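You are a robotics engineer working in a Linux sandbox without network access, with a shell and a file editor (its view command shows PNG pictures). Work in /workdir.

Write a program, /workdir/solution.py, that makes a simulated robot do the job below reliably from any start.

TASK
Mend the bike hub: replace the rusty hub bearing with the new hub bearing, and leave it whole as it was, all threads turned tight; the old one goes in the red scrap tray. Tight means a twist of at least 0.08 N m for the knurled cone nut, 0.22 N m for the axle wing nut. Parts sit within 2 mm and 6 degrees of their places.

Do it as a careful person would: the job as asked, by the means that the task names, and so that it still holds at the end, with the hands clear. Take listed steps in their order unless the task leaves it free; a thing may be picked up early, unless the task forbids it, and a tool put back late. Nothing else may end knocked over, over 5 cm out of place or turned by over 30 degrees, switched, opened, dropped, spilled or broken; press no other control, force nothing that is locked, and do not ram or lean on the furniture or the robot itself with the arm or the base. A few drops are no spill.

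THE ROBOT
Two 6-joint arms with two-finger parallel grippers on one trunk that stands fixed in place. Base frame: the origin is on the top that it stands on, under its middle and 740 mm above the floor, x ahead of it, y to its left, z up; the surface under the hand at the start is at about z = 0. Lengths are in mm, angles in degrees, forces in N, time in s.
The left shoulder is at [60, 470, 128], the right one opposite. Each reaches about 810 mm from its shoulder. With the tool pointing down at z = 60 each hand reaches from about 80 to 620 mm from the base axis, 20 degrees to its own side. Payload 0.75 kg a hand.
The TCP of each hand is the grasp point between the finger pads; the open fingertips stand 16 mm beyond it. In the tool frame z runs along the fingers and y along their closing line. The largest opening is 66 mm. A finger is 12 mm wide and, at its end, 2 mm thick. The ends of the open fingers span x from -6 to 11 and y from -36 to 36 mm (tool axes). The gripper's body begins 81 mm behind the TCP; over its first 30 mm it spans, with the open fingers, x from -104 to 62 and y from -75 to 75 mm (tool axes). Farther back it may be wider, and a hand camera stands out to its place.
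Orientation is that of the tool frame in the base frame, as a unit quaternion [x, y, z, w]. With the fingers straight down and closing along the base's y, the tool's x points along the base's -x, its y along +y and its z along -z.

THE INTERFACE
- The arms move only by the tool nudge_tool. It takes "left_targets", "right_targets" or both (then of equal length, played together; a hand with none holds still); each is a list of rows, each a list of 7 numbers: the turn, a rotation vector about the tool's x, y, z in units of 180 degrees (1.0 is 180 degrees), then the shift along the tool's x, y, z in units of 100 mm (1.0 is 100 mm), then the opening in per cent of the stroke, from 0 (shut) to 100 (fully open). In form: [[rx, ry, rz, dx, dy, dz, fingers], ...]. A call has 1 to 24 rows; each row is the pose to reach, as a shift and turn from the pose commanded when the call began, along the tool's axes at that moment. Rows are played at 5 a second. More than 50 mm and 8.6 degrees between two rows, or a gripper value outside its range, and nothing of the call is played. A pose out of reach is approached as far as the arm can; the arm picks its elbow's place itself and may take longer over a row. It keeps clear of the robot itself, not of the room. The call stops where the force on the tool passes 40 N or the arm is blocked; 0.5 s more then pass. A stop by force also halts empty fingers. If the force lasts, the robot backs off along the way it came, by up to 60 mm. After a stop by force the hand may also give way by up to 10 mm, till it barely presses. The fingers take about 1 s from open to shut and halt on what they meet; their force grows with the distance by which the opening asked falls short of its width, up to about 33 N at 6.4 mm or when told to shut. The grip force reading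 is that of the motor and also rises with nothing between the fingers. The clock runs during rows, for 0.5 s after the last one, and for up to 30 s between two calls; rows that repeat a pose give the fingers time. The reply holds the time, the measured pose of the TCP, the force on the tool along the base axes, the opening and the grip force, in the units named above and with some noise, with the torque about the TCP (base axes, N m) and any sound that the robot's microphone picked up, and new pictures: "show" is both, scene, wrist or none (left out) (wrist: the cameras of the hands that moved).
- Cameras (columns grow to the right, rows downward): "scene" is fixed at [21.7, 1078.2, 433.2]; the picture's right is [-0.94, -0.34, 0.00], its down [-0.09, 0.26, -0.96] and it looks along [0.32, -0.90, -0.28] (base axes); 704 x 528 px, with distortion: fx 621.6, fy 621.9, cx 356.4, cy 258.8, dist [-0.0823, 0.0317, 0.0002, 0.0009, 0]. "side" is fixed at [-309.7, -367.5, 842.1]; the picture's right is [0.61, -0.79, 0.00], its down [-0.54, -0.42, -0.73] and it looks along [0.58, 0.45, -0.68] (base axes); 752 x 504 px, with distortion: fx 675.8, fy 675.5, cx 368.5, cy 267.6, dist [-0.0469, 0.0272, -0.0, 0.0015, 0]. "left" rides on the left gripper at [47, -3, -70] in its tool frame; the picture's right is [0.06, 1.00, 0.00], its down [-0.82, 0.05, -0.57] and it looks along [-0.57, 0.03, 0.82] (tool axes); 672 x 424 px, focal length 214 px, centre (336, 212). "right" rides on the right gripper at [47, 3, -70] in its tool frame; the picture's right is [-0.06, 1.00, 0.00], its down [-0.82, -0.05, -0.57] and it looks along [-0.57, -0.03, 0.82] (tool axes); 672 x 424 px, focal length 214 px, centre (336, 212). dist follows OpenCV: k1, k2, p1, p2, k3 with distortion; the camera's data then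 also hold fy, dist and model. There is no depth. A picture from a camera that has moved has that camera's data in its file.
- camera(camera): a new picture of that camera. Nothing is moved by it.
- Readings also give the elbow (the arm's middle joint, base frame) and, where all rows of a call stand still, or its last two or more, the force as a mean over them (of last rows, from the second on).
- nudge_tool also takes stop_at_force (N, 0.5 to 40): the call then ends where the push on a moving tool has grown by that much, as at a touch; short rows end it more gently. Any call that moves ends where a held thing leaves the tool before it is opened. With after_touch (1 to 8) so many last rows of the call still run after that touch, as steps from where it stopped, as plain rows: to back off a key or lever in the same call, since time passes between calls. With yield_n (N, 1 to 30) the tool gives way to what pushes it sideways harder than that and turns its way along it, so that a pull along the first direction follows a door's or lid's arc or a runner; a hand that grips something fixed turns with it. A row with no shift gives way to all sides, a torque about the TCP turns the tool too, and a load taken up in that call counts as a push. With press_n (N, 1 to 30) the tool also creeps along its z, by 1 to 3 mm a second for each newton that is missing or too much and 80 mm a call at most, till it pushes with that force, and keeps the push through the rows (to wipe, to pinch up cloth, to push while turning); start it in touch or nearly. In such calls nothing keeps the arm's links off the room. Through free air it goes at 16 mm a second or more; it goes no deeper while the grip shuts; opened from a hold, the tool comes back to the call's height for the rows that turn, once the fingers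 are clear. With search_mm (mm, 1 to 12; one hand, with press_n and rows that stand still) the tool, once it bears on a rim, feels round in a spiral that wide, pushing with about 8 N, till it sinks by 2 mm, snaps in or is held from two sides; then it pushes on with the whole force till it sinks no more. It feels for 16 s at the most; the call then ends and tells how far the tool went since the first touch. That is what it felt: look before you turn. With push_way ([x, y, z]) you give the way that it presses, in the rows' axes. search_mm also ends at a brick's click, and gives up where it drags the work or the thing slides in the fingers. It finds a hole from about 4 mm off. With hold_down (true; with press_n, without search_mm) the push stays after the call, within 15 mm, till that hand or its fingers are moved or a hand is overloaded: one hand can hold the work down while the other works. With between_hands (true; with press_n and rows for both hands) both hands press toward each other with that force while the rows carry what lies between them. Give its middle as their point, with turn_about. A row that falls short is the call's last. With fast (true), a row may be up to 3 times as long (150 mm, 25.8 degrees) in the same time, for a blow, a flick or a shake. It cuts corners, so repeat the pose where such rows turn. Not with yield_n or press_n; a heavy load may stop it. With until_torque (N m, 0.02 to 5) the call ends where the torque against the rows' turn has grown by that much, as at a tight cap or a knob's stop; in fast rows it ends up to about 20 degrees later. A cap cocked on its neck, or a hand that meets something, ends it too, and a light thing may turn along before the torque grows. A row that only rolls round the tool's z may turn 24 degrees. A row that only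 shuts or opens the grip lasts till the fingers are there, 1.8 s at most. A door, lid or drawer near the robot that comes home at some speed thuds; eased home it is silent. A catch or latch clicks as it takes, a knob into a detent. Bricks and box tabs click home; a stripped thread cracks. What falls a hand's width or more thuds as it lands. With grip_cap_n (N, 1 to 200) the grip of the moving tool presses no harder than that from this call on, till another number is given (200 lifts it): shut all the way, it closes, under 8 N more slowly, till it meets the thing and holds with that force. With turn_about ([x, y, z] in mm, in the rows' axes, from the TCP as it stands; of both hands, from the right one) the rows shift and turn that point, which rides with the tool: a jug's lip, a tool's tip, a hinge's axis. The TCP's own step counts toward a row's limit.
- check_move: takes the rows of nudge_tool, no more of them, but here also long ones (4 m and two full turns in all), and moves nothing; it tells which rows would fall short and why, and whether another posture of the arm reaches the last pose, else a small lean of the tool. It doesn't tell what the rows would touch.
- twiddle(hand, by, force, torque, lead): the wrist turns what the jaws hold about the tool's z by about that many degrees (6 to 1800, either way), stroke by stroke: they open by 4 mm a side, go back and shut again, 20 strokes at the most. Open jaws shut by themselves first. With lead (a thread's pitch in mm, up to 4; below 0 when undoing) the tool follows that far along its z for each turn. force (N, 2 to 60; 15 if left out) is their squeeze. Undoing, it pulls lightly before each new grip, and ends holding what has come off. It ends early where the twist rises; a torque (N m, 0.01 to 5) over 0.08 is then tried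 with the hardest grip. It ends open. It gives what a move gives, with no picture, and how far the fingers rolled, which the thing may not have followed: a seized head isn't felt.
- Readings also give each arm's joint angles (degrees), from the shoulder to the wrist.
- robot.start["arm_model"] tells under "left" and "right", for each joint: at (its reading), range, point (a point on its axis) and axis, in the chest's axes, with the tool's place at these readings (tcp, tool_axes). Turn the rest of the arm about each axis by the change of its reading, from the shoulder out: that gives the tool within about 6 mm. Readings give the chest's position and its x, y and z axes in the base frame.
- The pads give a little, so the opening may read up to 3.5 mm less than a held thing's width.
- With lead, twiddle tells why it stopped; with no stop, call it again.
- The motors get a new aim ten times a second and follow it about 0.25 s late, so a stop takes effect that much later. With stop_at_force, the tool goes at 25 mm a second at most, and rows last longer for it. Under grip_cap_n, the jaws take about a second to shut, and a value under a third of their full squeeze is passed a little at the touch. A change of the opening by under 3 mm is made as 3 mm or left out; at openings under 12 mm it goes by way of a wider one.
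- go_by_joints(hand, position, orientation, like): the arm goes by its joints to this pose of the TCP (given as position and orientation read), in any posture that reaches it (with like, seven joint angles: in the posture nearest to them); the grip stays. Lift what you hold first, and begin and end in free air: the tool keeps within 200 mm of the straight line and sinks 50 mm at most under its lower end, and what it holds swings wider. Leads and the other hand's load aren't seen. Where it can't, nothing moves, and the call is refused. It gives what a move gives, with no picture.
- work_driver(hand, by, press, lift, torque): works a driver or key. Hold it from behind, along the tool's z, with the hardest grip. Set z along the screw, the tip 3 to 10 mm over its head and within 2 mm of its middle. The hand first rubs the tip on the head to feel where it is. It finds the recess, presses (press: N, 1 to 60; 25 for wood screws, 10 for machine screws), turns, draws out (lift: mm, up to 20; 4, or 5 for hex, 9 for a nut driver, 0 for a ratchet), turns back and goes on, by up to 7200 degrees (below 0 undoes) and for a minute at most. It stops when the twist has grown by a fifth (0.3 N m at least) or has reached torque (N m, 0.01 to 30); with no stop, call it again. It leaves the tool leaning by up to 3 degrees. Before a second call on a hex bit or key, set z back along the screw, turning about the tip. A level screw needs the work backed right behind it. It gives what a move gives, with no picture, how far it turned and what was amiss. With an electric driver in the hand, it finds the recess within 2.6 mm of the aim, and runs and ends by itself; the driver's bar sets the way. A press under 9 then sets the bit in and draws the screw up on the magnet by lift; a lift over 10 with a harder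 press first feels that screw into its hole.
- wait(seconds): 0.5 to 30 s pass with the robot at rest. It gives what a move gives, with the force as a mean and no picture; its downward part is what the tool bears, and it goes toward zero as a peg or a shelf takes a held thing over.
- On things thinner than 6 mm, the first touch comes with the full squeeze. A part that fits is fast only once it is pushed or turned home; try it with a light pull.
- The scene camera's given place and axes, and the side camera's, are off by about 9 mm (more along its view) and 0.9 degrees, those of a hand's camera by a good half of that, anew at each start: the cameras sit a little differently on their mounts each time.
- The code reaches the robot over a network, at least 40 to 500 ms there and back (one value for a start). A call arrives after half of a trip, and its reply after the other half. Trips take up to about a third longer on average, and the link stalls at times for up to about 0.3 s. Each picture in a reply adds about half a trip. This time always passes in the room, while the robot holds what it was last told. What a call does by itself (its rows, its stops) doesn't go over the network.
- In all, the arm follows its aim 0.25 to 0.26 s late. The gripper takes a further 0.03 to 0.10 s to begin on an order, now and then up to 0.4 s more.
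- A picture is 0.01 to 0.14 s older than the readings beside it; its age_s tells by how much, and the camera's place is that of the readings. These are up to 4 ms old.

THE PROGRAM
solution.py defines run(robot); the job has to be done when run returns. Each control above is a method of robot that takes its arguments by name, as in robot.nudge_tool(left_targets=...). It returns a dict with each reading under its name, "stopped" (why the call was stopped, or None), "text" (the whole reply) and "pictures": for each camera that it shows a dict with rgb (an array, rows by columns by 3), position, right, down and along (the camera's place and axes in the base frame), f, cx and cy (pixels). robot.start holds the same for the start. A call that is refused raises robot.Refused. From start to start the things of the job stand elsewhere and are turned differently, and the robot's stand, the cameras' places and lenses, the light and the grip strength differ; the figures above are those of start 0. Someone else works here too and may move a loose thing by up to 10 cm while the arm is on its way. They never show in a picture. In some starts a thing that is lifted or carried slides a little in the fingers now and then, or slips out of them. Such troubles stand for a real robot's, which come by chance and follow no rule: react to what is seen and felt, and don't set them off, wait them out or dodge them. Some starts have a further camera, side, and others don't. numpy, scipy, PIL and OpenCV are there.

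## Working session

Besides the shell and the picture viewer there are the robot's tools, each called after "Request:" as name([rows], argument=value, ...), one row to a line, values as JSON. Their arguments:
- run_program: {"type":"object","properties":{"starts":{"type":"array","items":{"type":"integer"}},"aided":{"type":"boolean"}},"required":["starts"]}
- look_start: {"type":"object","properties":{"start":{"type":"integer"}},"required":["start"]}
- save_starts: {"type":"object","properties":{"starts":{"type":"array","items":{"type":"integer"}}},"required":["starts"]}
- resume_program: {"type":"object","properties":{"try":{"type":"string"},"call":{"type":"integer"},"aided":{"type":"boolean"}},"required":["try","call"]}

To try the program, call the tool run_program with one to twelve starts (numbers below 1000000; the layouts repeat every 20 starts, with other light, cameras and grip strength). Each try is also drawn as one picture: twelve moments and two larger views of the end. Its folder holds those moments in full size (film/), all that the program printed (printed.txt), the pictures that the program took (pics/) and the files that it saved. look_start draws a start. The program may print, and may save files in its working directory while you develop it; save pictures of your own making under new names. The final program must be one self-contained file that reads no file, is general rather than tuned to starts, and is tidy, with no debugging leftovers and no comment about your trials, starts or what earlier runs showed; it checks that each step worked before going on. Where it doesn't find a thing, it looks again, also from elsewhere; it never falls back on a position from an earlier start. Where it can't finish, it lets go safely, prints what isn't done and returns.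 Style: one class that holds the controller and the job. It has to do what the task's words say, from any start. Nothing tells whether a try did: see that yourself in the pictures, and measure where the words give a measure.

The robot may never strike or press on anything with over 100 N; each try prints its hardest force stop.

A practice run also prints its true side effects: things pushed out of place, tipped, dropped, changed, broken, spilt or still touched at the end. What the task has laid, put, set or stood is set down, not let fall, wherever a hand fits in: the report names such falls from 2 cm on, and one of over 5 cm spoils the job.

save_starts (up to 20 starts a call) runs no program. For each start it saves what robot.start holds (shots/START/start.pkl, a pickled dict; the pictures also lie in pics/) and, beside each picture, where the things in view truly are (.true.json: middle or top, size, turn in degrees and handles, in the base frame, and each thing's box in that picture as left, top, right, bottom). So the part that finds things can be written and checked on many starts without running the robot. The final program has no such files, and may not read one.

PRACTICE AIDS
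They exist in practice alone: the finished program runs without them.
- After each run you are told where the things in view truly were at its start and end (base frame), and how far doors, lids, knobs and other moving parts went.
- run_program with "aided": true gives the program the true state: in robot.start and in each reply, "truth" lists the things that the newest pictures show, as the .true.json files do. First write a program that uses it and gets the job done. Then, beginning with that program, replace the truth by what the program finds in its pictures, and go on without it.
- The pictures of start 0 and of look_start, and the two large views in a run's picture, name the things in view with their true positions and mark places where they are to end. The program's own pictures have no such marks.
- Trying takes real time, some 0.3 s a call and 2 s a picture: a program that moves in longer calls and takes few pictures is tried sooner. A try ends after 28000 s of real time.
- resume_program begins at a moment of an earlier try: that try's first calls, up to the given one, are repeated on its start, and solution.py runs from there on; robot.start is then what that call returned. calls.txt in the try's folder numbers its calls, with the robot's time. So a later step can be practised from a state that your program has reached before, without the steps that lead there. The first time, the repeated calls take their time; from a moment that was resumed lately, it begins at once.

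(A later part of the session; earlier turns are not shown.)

```bash
cd /workdir; sed -n 900,1260p dev/job.py
```

```text
            fit, seen = self.match(view, name, frame, flat_grid(reach, 0.8), (2, 2, 1, 0.3, 0.3))
        if fit <= least and lean_of(frame) > 0.1:
            least = 0.15
            fit, seen = self.fit_silhouette([view], name, apply(frame, PARTS[name].middle), [frame[:3, :3]], reach)
        if fit > least:
            self.loose[name] = seen
        return fit > least

    def see_on_axle(self, view, name, low, high):
        """Checks that a part is the top one on the axle, between two heights, and notes its height and turn."""
        shifts = lattice(around(1, 1), around(1, 1), around((high - low) / 2, 1))
        share, frame = self.match(view, name, upright(*self.axle, (low + high) / 2, self.turns.get(name, 0)), shifts,
                                  (1, 1, 2, 0.3, 0.3), [(AXLE, self.in_camera(view, self.hub_frame()))])
        if share > 0.55:
            self.turns[name] = turn_of(frame)
            return frame[2, 3]
        return None

    def see_held(self, view, name):
        """Measures how the part sits in the fingers; if it is not where it was, seeks it where it may have slid."""
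        camera = self.mount()
        outline, frame = self.outline(view, PARTS[name].shape), inverse(camera) @ self.first_grasp
        spin_spread = 3 if PARTS[name].turn_steps else 0.01
        step, _, share = fit_edges(view, outline, frame, np.diag(np.square([1, 1, 0.8, 1, 1, spin_spread])))
        self.note("held", name, (camera @ frame @ nudge(step))[:3, 3], step, share, self.gap)
        if share < 0.72 or np.linalg.norm(step[:3]) > 1.5:
            pad = pose((2, 0, 12))
            frames = [inverse(camera) @ pad @ nudge([0, 0, 0, 0, lean, 0]) @ inverse(pad) @ self.first_grasp for lean in around(24, 4)]
            frames = [frame for frame in frames if inverse(frame)[2, 3] > PARTS[name].height + 14] or [frame]
            slid = best_placing(view, outline, frames, lattice(around(8, 0.8), [0], around(8, 0.8)) @ camera[:3, :3])
            further, _, better = fit_edges(view, outline, slid, np.diag(np.square([1.5, 1.5, 1.5, 1.5, 1.5, spin_spread])))
            self.note("held wide", (camera @ slid @ nudge(further))[:3, 3], step_of(inverse(frame) @ slid @ nudge(further)), better)
            if better > max(share + 0.14, 0.65):
                frame, step, share = slid, further, better
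                self.first_grasp = camera @ frame @ nudge(step)
        if share > 0.5:
            self.grasp = camera @ frame @ nudge(step)
        return share > 0.5

    # ------------------------------------------------------------ finding

    def gold_spots(self, view):
        """Where the cone nut may be: gold patches of its size, with table round them."""
        count, _, stats, centres = cv2.connectedComponentsWithStats(
            cv2.morphologyEx((view.colours["gold"] & view.clear).astype(np.uint8), cv2.MORPH_CLOSE, np.ones((9, 9))))
        camera, spots = inverse(self.in_camera(view)), []
        for (_, _, wide, tall, area), centre in zip(stats[1:], centres[1:]):
            ray = camera[:3, :3] @ [*((centre - view.centre) / view.f), 1]
            depth = (PARTS["cone"].seat + 8 - camera[2, 3]) / min(ray[2], -1e-3)
            spot = camera[:3, 3] + ray * depth
            ground = self.in_camera(view, upright(*spot[:2]))
            table = sample(view, view.colours["table"], apply(ground, polar(90, np.arange(0, 360, 10), 0))).mean()
            if 25 < max(wide, tall) * depth / view.f < 75 and table > 0.3:
                spots.append((area * table, spot[:2]))
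        return [spot for _, spot in sorted(spots, key=lambda found: -found[0])]

    def lock_on_hub(self, view, spot):
        """Finds the nuts and the stand's plate apart, as the camera's lean is still unknown, and then the whole."""
        frame, kept = self.in_camera(view, upright(*spot)), self.state.copy()
        flat = frame[:3, :3].T
        nuts = [body for name in ("cone", "spacer", "wing") for body in moved(PARTS[name].plain, 0, PARTS[name].seat)]
        gold = self.outline(view, CONE_PAINT, [(nuts[1:], frame)])
        top = best_placing(view, self.outline(view, nuts), [frame], flat_grid(18, 1) @ flat, ("gold", gold))
        screens = [(self.hub_shape()[len(STAND):], top)]
        blue = self.outline(view, PLATE_PAINT, screens)
        plate = best_placing(view, self.outline(view, FOOT, screens), [top @ upright(turn=turn) for turn in around(90, 5)],
                             flat_grid(20, 1.6) @ flat, ("blue", blue))
        for colour, points in (("gold", apply(top, gold(frame)[0])), ("blue", apply(plate, blue(plate)[0]))):
            if sample(view, view.colours[colour], points).sum() < max(8, 0.6 * len(points)):
                return False
        lean = np.cross(UP, unit(apply(inverse(plate) @ top, UP * 140)))
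        foot = inverse(self.in_camera(view)) @ plate
        self.state[HUB] = *foot[:2, 3], turn_of(foot)
        if not self.see_hub(view, guess=plate @ pose(turn=rot(lean))):
            self.state = kept
        return self.state is not kept

    def find_hub(self):
        for place in SURVEY_PLACES:
            view = self.look_down_on(place, height=330)
            if view:
                self.see_fingers(view)
                if any(self.lock_on_hub(view, spot) for spot in self.gold_spots(view)[:4]):
                    return view
        raise RuntimeError("the hub was not found")

    def evidence(self, view, name):
        """1 where a pixel speaks for the part, -1 against it, and 0 where known or bulkier things account for it."""
        if name in view.evidence:
            return view.evidence[name]
        this, colours = PARTS[name], view.colours
        colour = this.paint[0]
        things = [(self.hub_shape(name)[0 if colour == "blue" else 2:], self.hub_frame())]
        things += [(PARTS[key].shape, frame) for key, frame in self.loose.items() if key != name]
        lumps = [apply(self.in_camera(view, frame), lump) for shape, frame in things for lump in lumps_of(shape)]
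        known = silhouette([project(view, lump) for lump in lumps if lump[:, 2].min() > 10], 0, view.clear.shape[::-1])
        known = cv2.dilate(known, np.ones((3, 3))) > 0
        own = colours[colour] | (colours["grey"] | colours["glare"]) * (colour != "rust")
        weight = np.where(own, 1, 0.6 if colour == "grey" else 0.2)
        weight = np.where(colours["table"] | colours["worn"], np.interp(colours["light"], (-1.5, -1, -0.3), (1, 0, -1)), weight)
        weight = np.where(known, np.interp(colours["light"], (-0.9, 0), (0.5, -0.5)) * this.dark, weight)
        for other in ("red", "blue", "gold"):
            if other != colour:
                weight[colours[other] & (colours["light"] > -1.2) & (known | (other != "gold"))] = -1
        if colour == "gold":
            weight = np.where(colours["gold"], 1, np.minimum(weight, -0.4))
        girth = 1.3 * this.girth * view.f / max(inverse(self.in_camera(view))[2, 3] - 130, 70)
        core = cv2.distanceTransform((weight > -0.5).astype(np.uint8), cv2.DIST_L2, 3) > girth
        bulky = cv2.distanceTransform((~core).astype(np.uint8), cv2.DIST_L2, 3) < girth + 2
        view.evidence[name] = (np.minimum(weight, ~bulky | known) * view.clear).astype(np.float32)
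        return view.evidence[name]

    def patch_votes(self, views, name, points):
        """How much the views show a patch of the part's colour and size at each point."""
        votes, sizes = np.zeros(len(points)), np.geomspace(2, 32, 5)
        for view in views:
            evidence, seen = self.evidence(view, name), apply(self.in_camera(view), points)
            size = np.abs(np.log(0.6 * PARTS[name].radius * view.f / np.maximum(seen[:, 2:], 1) / sizes)).argmin(1)
            for index, blur in enumerate(sizes):
                patches = np.subtract(*(cv2.GaussianBlur(evidence, (0, 0), blur * wider) for wider in (1, 2.2)))
                votes[size == index] += sample(view, patches, seen[size == index])
        return votes / len(views)

    def likely_places(self, views, name):
        """Places on the table or the hub at which the views agree on the part; beside fixed things, only new ones."""
        levels, on_hub = np.arange(24) * MAP_STEP[2] + 5, np.linalg.norm(MAP_CELLS - self.axle, axis=2) < 36
        open_ground = (ndimage.minimum_filter(self.heights, 5) < 48) & (np.linalg.norm(MAP_CELLS - self.pivots[0][:2], axis=2) < REACH)
        perched = on_hub[..., None] & (levels > min(PARTS[name].seat, 110) - 12)
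        possible = open_ground[..., None] & (perched | (levels < 46))
        points, votes = np.argwhere(possible) * MAP_STEP + MAP_START + UP * 5, np.zeros(possible.shape)
        found, beside = self.patch_votes(views, name, points), self.beside_fixed(points)
        if beside.any():
            found[beside] -= 1.5 * np.maximum(self.patch_votes(self.first_views, name, points[beside]), 0)
        votes[possible] = found
        peaks = np.argwhere((votes == ndimage.maximum_filter(votes, (9, 9, 5))) & (votes > 0.06))
        return peaks[np.argsort(-votes[tuple(peaks.T)])][:7] * MAP_STEP + MAP_START + UP * 5

    def beside_fixed(self, points):
        return np.zeros(len(points), bool) if self.fixed_rooms is None else self.room_at(self.fixed_rooms, points) < 22

    def in_sight(self, view, name, place):
        """Whether neither the fingers nor the hub hide a place from a view."""
        hub = inverse(self.hub_frame())
        eye = apply(hub, inverse(self.in_camera(view))[:3, 3])
        screened = place[2] < 100 and hidden(self.hub_shape(name), apply(hub, place[None]), eye)[0]
        return sample(view, view.clear, apply(self.in_camera(view), place)) and not screened

    def fit_silhouette(self, views, name, middle, turns, reach, axes=()):
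        """Of some turns of a part near a place, refines the one that suits the views best about some axes.

        Returns its score and its frame. Each view may shift the silhouette; the rays through it give the place.
        """
        this = PARTS[name]
        seen = [(view, self.evidence(view, name), self.in_camera(view)) for view in views if self.in_sight(view, name, middle)]

        def best_of(turns, middle, blur, reach):
            fits = [[place_silhouette(view, evidence, this, camera @ pose(middle - turn @ this.middle, turn), blur, reach)
                     for view, evidence, camera in seen] for turn in turns]
            scores = [sum(score for score, _ in fit) / max(len(seen), min(len(views), 1.5)) for fit in fits]
            best, normal, move = np.argmax(scores), np.diag([0.01, 0.01, 100 if len(seen) == 1 else 0.01]), np.zeros(3)
            for (score, shift), (view, _, camera) in zip(fits[best], seen):
                ray = unit(camera[:3, :3].T @ [*((project(view, apply(camera, middle)) + shift - view.centre) / view.f), 1])
                across = (np.eye(3) - np.outer(ray, ray)) * max(score, 0) ** 2
                normal, move = normal + across, move + across @ (inverse(camera)[:3, 3] - middle)
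            return scores[best], turns[best], middle + np.linalg.solve(normal, move)

        _, turn, middle = best_of(turns, middle, 3, reach)
        for step in (10, 10, 5, 2.5) if len(axes) else (0,):
            tips = [np.zeros(3)] + [np.radians(step) * way * axis for axis in axes for way in (-1, 1)]
            score, turn, middle = best_of([rot(tip) @ turn for tip in tips], middle, 2, 5)
        frame = pose(middle - turn @ this.middle, turn)
        if this.two_faced and frame[2, 2] < -0.01:
            frame = frame @ pose(2 * this.middle, FINGERS_DOWN)
        return score, frame

    def lay_out(self, views, name, place, reach):
        """How the part may lie at a place: a score and a frame for each way, the best first.

        On the table it lies in one of a few ways and at a known height; any other way has to fit clearly better.
        """
        this, fits = PARTS[name], []
        for lean in this.leans + (None,):
            turns = all_turns(this) if lean is None else turns_at(this, [lean])
            score, frame = self.fit_silhouette(views, name, place, turns, reach, np.eye(3) if lean is None else [UP] * (len(turns) > 1))
            middle, bottom = apply(frame, this.middle), self.bottom_of(name, frame)
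            floor = self.floor_at(middle) if lean is not None else np.clip(bottom, 0, self.floor_at(middle))
            if np.linalg.norm(middle[:2] - self.axle) < 33 and bottom > 20:
                floor = min(bottom, AXLE_TIP)
            propped = np.linalg.norm(middle[:2] - self.axle) < 90 or self.over_tray(middle, this.radius)
            score -= 0.012 * np.clip(abs(bottom - floor) - 2, 0, 20) + (0.03 if propped else 0.08) * (lean is None)
            fits.append((score, raised(frame, floor - bottom)))
        self.note("lay", name, middle, np.array([fit[0] for fit in fits]), lean_of(frame), bottom)
        return sorted(fits, key=lambda fit: -fit[0])

    def floor_at(self, place):
        """The height of what a thing lies on there: the stand's plate, the tray or the table."""
        if (np.abs(apply(inverse(self.hub_frame()), place)[:2]) < STAND[0]["outline"][0]).all():
            return STAND[0]["high"]
        return TRAY.floor * self.over_tray(place)

    def over_tray(self, place, margin=0.0):
        return self.tray is not None and (np.abs(apply(inverse(self.tray), place)[:2]) < TRAY.half + margin).all()

    @staticmethod
    def bottom_of(name, frame):
        return apply(frame, np.vstack(PARTS[name].lumps))[:, 2].min()

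    def spot_part(self, views, name):
        """Where the part may be, the likeliest first: scores and places."""
        this, spots = PARTS[name], []
        for place in self.likely_places(views, name):
            score, frame = self.lay_out(views, name, place, max(12, 0.8 * this.radius))[0]
            middle = apply(frame, this.middle)
            if self.beside_fixed(middle[None])[0]:
                score -= max(self.fit_silhouette(self.first_views, name, middle, [frame[:3, :3]], 4)[0], 0)
            if np.linalg.norm(middle - self.pivots[0]) < REACH and all(np.linalg.norm(middle - other) > 12 for _, other in spots):
                spots.append((score, middle))
        return sorted(spots, key=lambda spot: -spot[0])

    def see_standing(self, views, name, place, least):
        """Checks whether the part stands upright on the table near a place; if so, notes where."""
        fits = [self.match(view, name, upright(*place[:2]), flat_grid(8, 1), (2, 2, 1, 0.3, 0.3)) for view in views]
        share, frame = max(fits, key=lambda fit: fit[0])
        if share > least:
            self.loose[name] = frame
        return share > least

    def look_closely(self, name, place):
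        """Slanting views of a place from three sides, from as near as there is room."""
        views, rooms, hub, shape = [], self.room_map(), inverse(self.hub_frame()), self.hub_shape(name)[len(FOOT):]
        for side in (-110, 0, 110):
            choices = lattice(around(45, 15), (0, 15, 30), (50, 80, 120))
            turns = [hand_turn(self.outward(place) + side + aside, tilt) for aside, tilt, _ in choices]
            targets = [pose(place + UP * 12 - turn[:, 2] * (far + PARTS[name].height / 2), turn) for turn, far in zip(turns, choices[:, 2])]
            eyes = [apply(hub, (target @ self.mount())[:3, 3]) for target in targets]
            screened = np.array([place[2] < 100 and hidden(shape, apply(hub, place[None]), eye, 12)[0] for eye in eyes])
            target, _ = self.roomiest(targets, 66, rooms, np.abs(choices - (0, 15, 0)) @ (0.05, 0.3, 0.2) + 40 * screened, least=8)
            if target is not None:
                self.travel(target, 66)
                views.append(self.look())
        return views

    def match_askew(self, view, name, middle):
        """Seeks a part that hangs askew round the axle by its edges. Returns how well it fits and its frame."""
        this, room, screens = PARTS[name], self.in_camera(view), [(AXLE, self.in_camera(view, self.hub_frame()))]
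        frames = [room @ pose(middle - turn @ this.middle, turn @ spin(by))
                  for turn in turns_at(this, (14, 28), 10) for by in (0, 5.6, 11.2, 16.9)]
        guess = best_placing(view, self.outline(view, this.shape, screens), frames, flat_grid(9, 1) @ room[:3, :3].T)
        return self.match(view, name, inverse(room) @ guess, flat_grid(0, 1), (3, 3, 3, 5, 5), screens)

    def identify(self, views, name, place):
        """How the part lies at a place, by close views of it: a score and a frame."""
        this, fits = PARTS[name], self.lay_out(views, name, place, 18)
        score, frame = next(fit for fit in fits if lean_of(fit[1]) < 0.1)
        by_edges = [[self.match(view, name, frame, flat_grid(5, 1), (2, 2, 1, 0.3, 0.3)) for view in views]]
        if name == "sprocket" and place[2] > 100:
            by_edges.append([self.match_askew(view, name, np.r_[self.axle, 130]) for view in views[:3]])
        for edges in by_edges:
            share, best = max(edges, key=lambda fit: fit[0])
            agreed = [share for share, other in edges if np.linalg.norm((other - best)[:2, 3]) < 4]
            if share > 0.6:
                fits.append((score + 0.5 * max(np.mean(sorted(agreed + [0])[-2:]) - 0.55, 0.01), best))
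            self.note("edges", np.array([share for share, _ in edges]), np.array([lean_of(other) for _, other in edges]), np.array([other[:3, 3] - best[:3, 3] for _, other in edges]).ravel())
        return max(fits, key=lambda fit: fit[0])

    def doubt(self, place):
        """How much less a place counts for having been tried in vain."""
        return 0.1 * sum(np.linalg.norm(place[:2] - other) < 25 for other in self.doubted)

    def find_part(self, name, near):
        """Seeks a part, however it lies: first near a place, then all over the table."""
        self.loose.pop(name, None)
        merit, best, aside = -np.inf, None, 35 * (self.failures % 3 - 1)
        for places, sides in (([near], (-110, 0, 110)), (SURVEY_PLACES, (-80, 80))):
            views = list(filter(None, [self.look_down_on(place, side + aside) for place in places for side in sides]))
            spots = sorted(self.spot_part(views, name) if views else [], key=lambda spot: self.doubt(spot[1]) - spot[0])
            for promise, place in spots[:3]:
                if promise < max(0.1, merit - 0.15) or (best is not None and np.linalg.norm(place - middle) < 15):
                    continue
                close = self.look_closely(name, place)
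                score, frame = self.identify(close + views * (len(close) < 2), name, place)
                self.note("identified", name, apply(frame, PARTS[name].middle), lean_of(frame), promise, score)
                score = min(score, promise + 0.3) + 0.1 * (frame[2, 3] > 100)
                if score > 0.2 and score - self.doubt(place) > merit:
                    merit, best, middle = score - self.doubt(place), frame, apply(frame, PARTS[name].middle)
            if merit > 0.32:
                break
        if best is None:
            raise RuntimeError(f"the {PARTS[name].label} was not found")
        self.loose[name] = best

    def spot_tray(self, views):
        """Finds the tray as the red oblong of the right size."""
        points = np.dstack([MAP_CELLS, np.full(MAP_SIZE[:2], TRAY.rim - 3)])
        red, table = (np.any([sample(view, view.colours[colour], apply(self.in_camera(view), points)) for view in views], 0)
                      for colour in ("red", "table"))
        labels, count = ndimage.label(ndimage.binary_opening(red & ~table, iterations=2))
        for label in range(1, count + 1):
            centre, sides, turn = cv2.minAreaRect(MAP_CELLS[labels == label].astype(np.float32))
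            self.note("tray", centre, sides, turn)
            if np.abs(np.sort(sides)[::-1] - TRAY.half * 2).max() < 22:
                self.tray = upright(*centre, 0, turn + 90 * (sides[0] < sides[1]))
                return True
        return False

    # ------------------------------------------------------------ room to move

    def map_heights(self, views):
        """Whatever lies in front of bare table or tray in some view is free; the rest may be taken."""
        self.heights = np.full(MAP_SIZE[:2], MAP_STEP[2] * MAP_SIZE[2])
        for view in views:
            bare = ndimage.binary_closing(view.colours["table"] | view.colours["red"], iterations=2)
            for height in np.arange(MAP_SIZE[2]) * MAP_STEP[2]:
                open_cells = self.heights > height
                points = np.c_[MAP_CELLS[open_cells], np.full(open_cells.sum(), height)]
                self.heights[open_cells] = np.where(sample(view, bare, apply(self.in_camera(view), points)), height, self.heights[open_cells])
        self.clear_map(self.axle, 72)

    def clear_map(self, place, radius):
        """Takes a known thing out of the map of heights."""
        self.heights = ndimage.grey_opening(self.heights * (np.linalg.norm(MAP_CELLS - place, axis=2) > radius), (4, 4))

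    def raise_overhangs(self):
        """What adjoins a tall thing may be its overhang, and so counts as tall; not so the trunk and the arm's foot."""
        labels, _ = ndimage.label((self.heights > 0) & (np.linalg.norm(MAP_CELLS, axis=2) > 75))
        self.heights[np.isin(labels, labels[(self.heights > 200) & (labels > 0)])] = self.heights.max()
        foot = MAP_CELLS - self.pivots[0][:2]
        plate = (np.abs(np.linalg.norm(foot, axis=2) - 97) < 25) & (foot[..., 0] > -70)
        self.heights[plate] = np.minimum(self.heights[plate], 16)

    def room_map(self, without=()):
        """The distance from each cell of space to the nearest thing; within things it is negative."""
        heights = self.heights.astype(float)
        posts = TRUNK + [(frame[:2, 3], PARTS[name].radius, frame[2, 3] + PARTS[name].height)
                         for name, frame in self.loose.items() if name not in without]
        cells = np.dstack([MAP_CELLS, np.zeros(MAP_SIZE[:2])])
        if "hub" not in without:
            posts += [(self.axle, 5, AXLE_TIP)] + [(self.axle, PARTS[name].radius, height + PARTS[name].height)
                                                   for name, height in self.stack.items()]
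            for body in STAND[:2]:
                inside = (np.abs(apply(inverse(self.hub_frame()), cells)[..., :2]) < body["outline"][0] + 1).all(2)
                heights = np.maximum(heights, inside * (body["high"] + 4))
        if self.tray is not None:
            inset = (TRAY.half - np.abs(apply(inverse(self.tray), cells)[..., :2])).min(2)
            heights = np.maximum(heights, ((inset > -3) & ((inset < 8) | ("tray" not in without))) * TRAY.rim)
        for place, radius, top in posts:
            heights = np.maximum(heights, (np.linalg.norm(MAP_CELLS - place, axis=2) < radius + 1) * top)
        free = heights[..., None] <= np.arange(MAP_SIZE[2]) * MAP_STEP[2]
        depth = np.maximum(ndimage.distance_transform_edt(~free, MAP_STEP) - MAP_STEP[0], 0)
        return ndimage.distance_transform_edt(free, MAP_STEP) - depth

    @staticmethod
    def room_at(rooms, points):
        return ndimage.map_coordinates(rooms, ((points - MAP_START) / MAP_STEP).T, order=1, mode="nearest") - 2

    def roomiest(self, targets, openings, rooms, costs=None, moves=((0, 70),), least=-3):
        """Of some poses, the reachable one that leaves the hand most room at least cost; and that room.

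        The arm must also manage each of `moves` from there: a turn about the vertical and a rise.
        """
        hands = {opening: hand_points(opening) for opening in np.unique(openings)}
```

```bash
cd /workdir; sed -n 1260,1600p dev/job.py
```

```text
        hands = {opening: hand_points(opening) for opening in np.unique(openings)}
        room = np.full(len(targets), np.inf)
        for index, (target, opening) in enumerate(zip(targets, np.broadcast_to(openings, len(targets)))):
            for turn, _ in moves:
                hand = apply(pose(target[:3, 3], spin(turn) @ target[:3, :3]), hands[opening])
                room[index] = min(room[index], self.room_at(rooms, hand).min(), 40 * (hand[:, 2].min() - 0.9))
        rolls = np.array([wrap(turn_of(target) - self.outward(target[:3, 3]) - 100 * self.failures) for target in targets])
        costs = 0.02 * np.abs(rolls) + ([0.25 * tilt_of(target) for target in targets] if costs is None else costs)
        patience = 12
        for index in np.argsort(costs - np.minimum(room, 20) - 2 * np.minimum(room, 8) - 10 * np.minimum(room, 2)):
            target = targets[index]
            joints = self.reach(target) if room[index] > least and patience else None
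            if joints is None or abs(joints[5]) > ROLL_END + 5 or joints[4] < 28:
                continue
            onward = [pose(target[:3, 3] + UP * rise, spin(turn) @ target[:3, :3]) for turn, rise in moves]
            if all(self.solve(frame, joints) is not None for frame in onward):
                if self.route(target):
                    return target, room[index]
                patience -= 1
        return None, -9

    @staticmethod
    def grip_pose(name, frame, heading, tilt=0.0, tip=None):
        """The tool's pose for the usual grip; heading and tilt are counted in the part's frame."""
        turn, tip = hand_turn(heading, tilt), PARTS[name].tip if tip is None else tip
        pad = turn @ (0 if PARTS[name].pitch else 2, 0, 12 + min(tip, 0) * 0.8)
        lowest = min((turn @ (x, 0, 16))[2] for x in (-2, 8))
        return frame @ pose((-pad[0], -pad[1], tip - lowest), turn)

    def usual_grips(self, name, tilts, tip=None):
        first, step = PARTS[name].grips
        return [self.grip_pose(name, np.eye(4), heading, tilt, tip) for heading in range(first, first + 360, step) for tilt in tilts]

    def footing(self, name):
        """An upright frame under the middle of a loose part."""
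        return upright(*apply(self.loose[name], PARTS[name].middle)[:2], self.bottom_of(name, self.loose[name]))

    def grips_of(self, name):
        """The ways to take a loose part, each with the tool's pose in the part's frame.

        The usual grip is best. A part that does not stand can be pinched so as to turn it over. Failing both,
        it is taken roughly, from any side, just to bring it to a better place.
        """
        this, frame, (height, offset, width) = PARTS[name], self.loose[name], PARTS[name].pinch
        grips = [SimpleNamespace(kind="usual", tool=tool, width=this.width, opening=this.opening, cost=0)
                 for tool in self.usual_grips(name, GRIP_TILTS, max(this.tip, 1.5))]
        if lean_of(frame) > 0.1:
            grips += [SimpleNamespace(kind="turning", tool=pose(UP * height, hand_turn(heading, tilt)) @ pose((-2.5, offset, -11)),
                                      width=width, opening=width + min(0.4 * width, 16), cost=8)
                      for heading in ((90, 270) if this.winged else range(0, 360, 15)) for tilt in range(-180, 180, 5)]
        for grip in grips:
            slant = 180 - lean_of(grip.tool)
            grip.cost += 0.25 * slant + 2 * max(slant - 46, 0) + 4 * (grip.tool[2, 0] > 0.01) + 12 * (slant > 3 and this.pitch > 0)
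        grips = [grip for grip in grips if (frame @ grip.tool)[2, 2] < -0.6]
        for heading, tilt in lattice(range(0, 360, 15), GRIP_TILTS) if this.winged or lean_of(frame) > 0.1 else ():
            tool = inverse(frame) @ self.grip_pose(name, self.footing(name), heading, tilt, 2.5)
            span = 2 * np.abs(apply(inverse(tool), np.vstack(this.lumps))[:, 1]).max()
            if span < 60:
                grips.append(SimpleNamespace(kind="rough", tool=tool, width=5, opening=min(span + 12, 66), cost=0.25 * abs(tilt)))
        return grips

    def choose_grip(self, name):
        frame, grips = self.loose[name], self.grips_of(name)
        rooms = self.room_map([name] + ["tray"] * bool(self.over_tray(frame[:3, 3])) + ["hub"] * bool(frame[2, 3] > 110))
        for rough, least in ((False, 3), (True, 3), (None, -3 - min(2 * self.failures, 8))):
            chosen = [grip for grip in grips if rough in (None, grip.kind == "rough")]
            targets = [frame @ grip.tool for grip in chosen]
            target, room = self.roomiest(targets, [grip.opening for grip in chosen], rooms, [grip.cost for grip in chosen], least=least)
            if target is not None:
                grip = next(grip for grip, other in zip(chosen, targets) if other is target)
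                self.note("grip", name, grip.kind, turn_of(target), tilt_of(target), 180 - lean_of(grip.tool), room)
                return grip
        raise RuntimeError(f"the {PARTS[name].label} is out of reach")

    def holding_poses(self, place, turns):
        """The tool's poses that hold the part upright at a place, in these turns."""
        return [upright(*place, turn) @ inverse(self.grasp) for turn in turns]

    def standing_poses(self, place, turns):
        """The tool's poses that set the held part down at a place, as upright as the hand's bulk allows."""
        for lean in range(0, 180, 3):
            leaning = pose(turn=rot(np.radians(lean) * unit(np.cross(-inverse(self.grasp)[:3, 2], UP))))
            leaning = raised(leaning, -self.bottom_of(self.held, leaning))
            hand = apply(leaning @ inverse(self.grasp), hand_points(self.gap))
            if hand[:-40, 2].min() > 6 and (leaning @ inverse(self.grasp))[2, 2] < -0.35:
                break
        leaning = raised(leaning, max(2 - hand[:, 2].min(), 0))
        return [upright(*place, turn) @ leaning @ inverse(self.grasp) for turn in turns]

    def choose_spot(self):
        """The tool's pose that sets the held part on a free spot of the table."""
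        rooms, radius = self.room_map(), PARTS[self.held].radius
        spots = np.c_[lattice(around(320, 16), around(320, 16)) + self.axle, np.zeros(41 ** 2)]
        room = np.minimum(self.room_at(rooms, spots) - radius, spots[:, 0])
        out = np.linalg.norm(spots[:, :2] - self.pivots[0][:2], axis=1)
        score = (np.minimum(room, 50) - 0.2 * np.maximum(np.linalg.norm(spots[:, :2] - self.axle, axis=1), 150)
                 - 0.2 * np.maximum(out, 460) + 0.5 * np.minimum(out, 290))
        score += 0.25 * np.minimum(self.room_at(self.fixed_rooms, spots + UP * 150), 130)
        if "new" in self.loose:
            score += 0.3 * np.minimum(np.linalg.norm(spots - self.loose["new"][:3, 3], axis=1), 130)
        stance = self.standing_poses((0, 0, 0), range(0, 360, 30))
        for index in [index for index in np.argsort(-score) if room[index] > 15][:150]:
            passage = np.linspace((*self.axle, CRUISE_HEIGHT), spots[index] + UP * CRUISE_HEIGHT, 12)[4:]
            if self.room_at(rooms, passage).min() > 20:
                target, clear = self.roomiest([pose(spots[index]) @ frame for frame in stance], PARTS[self.held].opening, rooms)
                if clear > 18:
                    return target
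        raise RuntimeError("there is no free spot on the table")

    # ------------------------------------------------------------ handling

    @property
    def gripped(self):
        return abs(self.gap - self.width) < 4.5

    @property
    def slant(self):
        """The angle between the fingers and the held part's axis."""
        return 180 - lean_of(self.grasp)

    def grip(self, name, frame, width=None):
        """Shuts the fingers on a part that stands at `frame`."""
        self.fingers(0)
        self.width = width or PARTS[name].width
        if width and self.gap > 0.6 * width:
            self.width = self.gap
        if not self.gripped:
            raise RuntimeError(f"the fingers missed the {PARTS[name].label}")
        self.note_grasp(frame)

    def note_grasp(self, frame):
        self.first_grasp = self.grasp = inverse(self.tool) @ frame
        if abs(self.grasp[1, 3]) < 4:
            self.grasp[1, 3] = 0

    def check_grip(self):
        if not self.gripped:
            raise RuntimeError(f"the {PARTS[self.held].label} slipped out")

    def check_load(self):
        """Looks, and makes sure that the part is still in the fingers. The view tells whether its seat there is known."""
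        view = self.look()
        self.check_grip()
        view.sure = abs(self.width - PARTS[self.held].width) < 4.5 and self.slant < 50 and self.see_held(view, self.held)
        return view

    def pick_up(self, name):
        """Takes a loose part, wherever it lies by now. Tells whether it is sure to sit in the usual grip."""
        if name not in self.loose:
            self.find_part(name, self.tool[:2, 3])
        this, first, grip = PARTS[name], self.loose[name], self.choose_grip(name)

        def target():
            return (self.loose[name] if this.grips[1] > 15 else pose(self.loose[name][:3, 3], first[:3, :3])) @ grip.tool
        self.travel(raised(target(), 35), grip.opening)
        for height, reach in ((4, 9), (0, 4)):
            if not self.see_loose(self.look(), name, reach):
                raise RuntimeError(f"the {this.label} is not where it was")
            if height:
                self.go(raised(target(), height + 1), 10)
                self.settle(raised(target(), height), 1.5, 2, 2)
        self.settle(target(), 1.2, 0.8)
        stands = grip.kind == "usual" and lean_of(first) < 0.1
        self.grip(name, self.footing(name) if grip.kind == "rough" else self.loose[name], None if stands else grip.width)
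        self.held = name
        del self.loose[name]
        self.rise(30, 10)
        return self.check_load().sure and grip.kind == "usual"

    def set_down(self, target):
        """Lowers the held part till it stands, lets go and looks at it."""
        name, slant = self.held, self.slant
        self.go(raised(target, 8), 15)
        self.settle(raised(target, 6), 2.5, 3, 2)
        for depth in (0.5, 2.5, 4.5):
            self.go(raised(target, -depth), 3, free=False)
            self.check_grip()
            if self.reply["left_wrist_force"][2] > 10:
                break
        if self.tool[2, 3] > target[2, 3] + 9:
            raise RuntimeError(f"the {PARTS[name].label} met something on its way down")
        frame = self.tool @ self.grasp
        self.note("set down", name, frame[:3, 3], lean_of(frame), self.reply["left_wrist_force"])
        self.loose[name] = upright(*frame[:2, 3], self.floor_at(frame[:3, 3]), turn_of(frame))
        self.let_go(PARTS[name].opening if slant < 50 else min(self.gap + 14, 66))
        if slant > 50:
            self.go(self.tool @ pose((0, 0, -45)), 6, free=False)
        self.rise(35)
        return self.look()

    def park(self):
        """Sets the held part on a free spot. One that was held askew is turned over in steps till it stands."""
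        name = self.held
        for _ in range(4):
            target = self.choose_spot()
            self.travel(raised(target, 40))
            self.check_load()
            place = target @ self.first_grasp
            choices = self.standing_poses((*apply(place, PARTS[name].middle)[:2], 0), range(0, 360, 3))
            if self.see_loose(self.set_down(min(choices, key=lambda frame: np.abs(miss_of(frame, target)[3:]).sum())), name, 6, 0.7):
                return
            self.find_part(name, place[:2, 3])
            if lean_of(self.loose[name]) < 0.1:
                return
            self.pick_up(name)
        raise RuntimeError(f"the {PARTS[name].label} does not come to stand")

    def find_tray(self):
        known = [] if self.tray is None else [self.tray[:2, 3] + offset for offset in ((0, 0), (-20, 90), (60, 0))]
        for place in known + list(SURVEY_PLACES[::-1]):
            view = self.look_down_on(place)
            if view and self.spot_tray([view]):
                return
        raise RuntimeError("the scrap tray was not found")

    def in_tray(self, name):
        return self.over_tray(self.loose[name][:3, 3]) and self.loose[name][2, 3] < 22

    def scrap(self):
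        """Lays the held bearing in the tray."""
        places = apply(self.tray, lattice((0, -25, 25), (0,), (TRAY.floor,)))
        targets = [target for place in places for target in self.standing_poses(place, range(0, 360, 15))]
        target, room = self.roomiest(targets, 40, self.room_map(["tray"]))
        if target is None:
            raise RuntimeError("the scrap tray is out of reach")
        self.note("scrap", target[:3, 3], turn_of(target), room)
        place = target @ self.grasp
        self.travel(raised(target, 45))
        view = self.check_load()
        floor = apply(self.in_camera(view, place), polar(26, np.arange(0, 360, 15), 0))
        if sample(view, view.colours["table"], floor).mean() > 0.1 or not sample(view, view.colours["red"], floor).any():
            raise RuntimeError("the scrap tray has moved")
        if not self.see_loose(self.set_down(raised(target, place[2, 3] - (target @ self.grasp)[2, 3])), "old", 6, 0.45):
            self.find_part("old", place[:2, 3])
        if not self.in_tray("old"):
            raise RuntimeError("the rusty bearing is not in the tray")

    # ------------------------------------------------------------ at the axle

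    def on_axle(self, name):
        return upright(*self.axle, self.stack[name], self.turns.get(name, 0))

    def close_in(self, name, way):
        """Brings the open fingers round the top part; for a nut, with the wrist set for a stroke this way."""
        this = PARTS[name]
        if this.pitch:
            heading, tilt = self.outward(self.axle) - way * (ROLL_END - 2 if this.grips[1] == 15 else 70), 0
        else:
            bearing, rise = name in BEARINGS, AXLE_TIP + 25 - self.stack[name]
            targets = [self.on_axle(name) @ grip for grip in self.usual_grips(name, (38, 32) if bearing else (0,))]
            moves = [(turn, by) for turn in ((-SWING, SWING) if bearing else (0,)) for by in (0, rise)]
            best, room = self.roomiest(targets, this.opening, self.room_map(["hub"]), [-0.4 * tilt_of(t) for t in targets], moves)
            if best is None:
                raise RuntimeError("the axle is out of reach")
            heading, tilt = turn_of(best), tilt_of(best)
            self.note("grip", name, heading, tilt, room)

        def target():
            frame = self.on_axle(name)
            fitting = wrap(turn_of(frame) + this.grips[0] - heading, this.grips[1]) if this.grips[1] > 15 else 0
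            return self.grip_pose(name, pose(frame[:3, 3]), heading + fitting, tilt)
        self.travel(raised(target(), 30), this.opening)
        view = self.look()
        if self.see_on_axle(view, name, self.stack[name], self.stack[name]) is None:
            raise RuntimeError(f"the {this.label} is not on the axle as expected")
        self.see_hub(view)
        if abs(wrap(turn_of(target()) - turn_of(self.tool))) > 20:
            self.travel(raised(target(), 30))
        self.go(raised(target(), 3), 10)
        self.settle(raised(target(), 2), 1.5, 2, 2)
        self.see_hub(self.look())
        self.settle(target(), *((0.8, 0.9) if this.pitch else (1.3, 1.2)))

    def regrip(self, name, back):
        """Opens, rolls back and shuts on the nut again at its present height."""
        self.fingers(PARTS[name].opening)
        self.roll(back)
        self.settle(self.grip_pose(name, pose(self.on_axle(name)[:3, 3]), turn_of(self.tool)), 1.0, 0.9, 4)
        self.grip(name, self.on_axle(name))

    def pulls_free(self, name):
        """Pulls lightly at the gripped nut and tells whether it comes along; if not, the hand goes back."""
        start, height, gap = self.tool, self.held_height, self.gap
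        self.aimed, self.held = self.joints.copy(), None
        for by in (3, 6, 9):
            self.go(raised(start, by), 1.5, free=False)
            self.note("pull", by, self.tool[2, 3] - start[2, 3], self.reply["left_wrist_force"], self.gap)
            if self.gap < gap - 1.2 or self.tool[2, 3] < start[2, 3] + by - 3.8:
                break
        else:
            if self.see_held(self.look(), name) and self.gap > gap - 1.2 and self.held_height > height + 4.5:
                self.held = name
                return True
        if self.gripped:
            self.go(start, 3, free=False)
        return False

    def unscrew(self, name):
        this = PARTS[name]
        self.tight.discard(name)
        for _ in range(int(11 * 360 / this.stroke)):
            angle = min(this.stroke, ROLL_END - self.joints[5])
            rise = min(this.pitch * angle / 360, this.entry + 0.5 - self.stack[name])
            self.roll(angle, rise)
            self.stack[name] += rise
            self.note("undo", self.stack[name], self.tool[:3, 3] - [*self.axle, 0], self.joints[5], self.reply["left_moment"][2], self.reply["left_wrist_force"], self.gap)
            self.turns[name] = turn_of(self.tool @ self.grasp)
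            self.note_grasp(self.on_axle(name))
            if self.stack[name] > this.entry - 0.3 * this.pitch and self.pulls_free(name):
                return
            self.regrip(name, -this.stroke)
        raise RuntimeError(f"the {this.label} does not come off")

    def take_hold(self, name, way=+1):
        self.close_in(name, way)
        self.grip(name, self.on_axle(name))

    def take_off(self, name):
        """Takes the top part off the axle. A bearing creeps out of the fingers, so it is gripped anew on its way."""
        self.take_hold(name)
        for stop in (90, 122) if name in BEARINGS else ():
            if self.stack[name] < stop - 12:
                self.held = name
                self.twist_up(stop)
                self.let_go(PARTS[name].opening)
                self.rise(30)
                height = self.see_on_axle(self.look(), name, stop - 16, stop + 8)
                if height is None:
                    raise RuntimeError(f"the {PARTS[name].label} has not come up")
                self.stack[name] = height
                self.take_hold(name)
        if PARTS[name].pitch:
            self.unscrew(name)
        self.held = name
        del self.stack[name]
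        self.draw_off()

    def twist_up(self, goal):
        """Works a tight bearing up its journal, twisting it to and fro so that a light pull will do."""
        start, foot, height, climb = self.tool, upright(*self.axle), 9.0, 8.0
        self.aimed = self.joints.copy()
```

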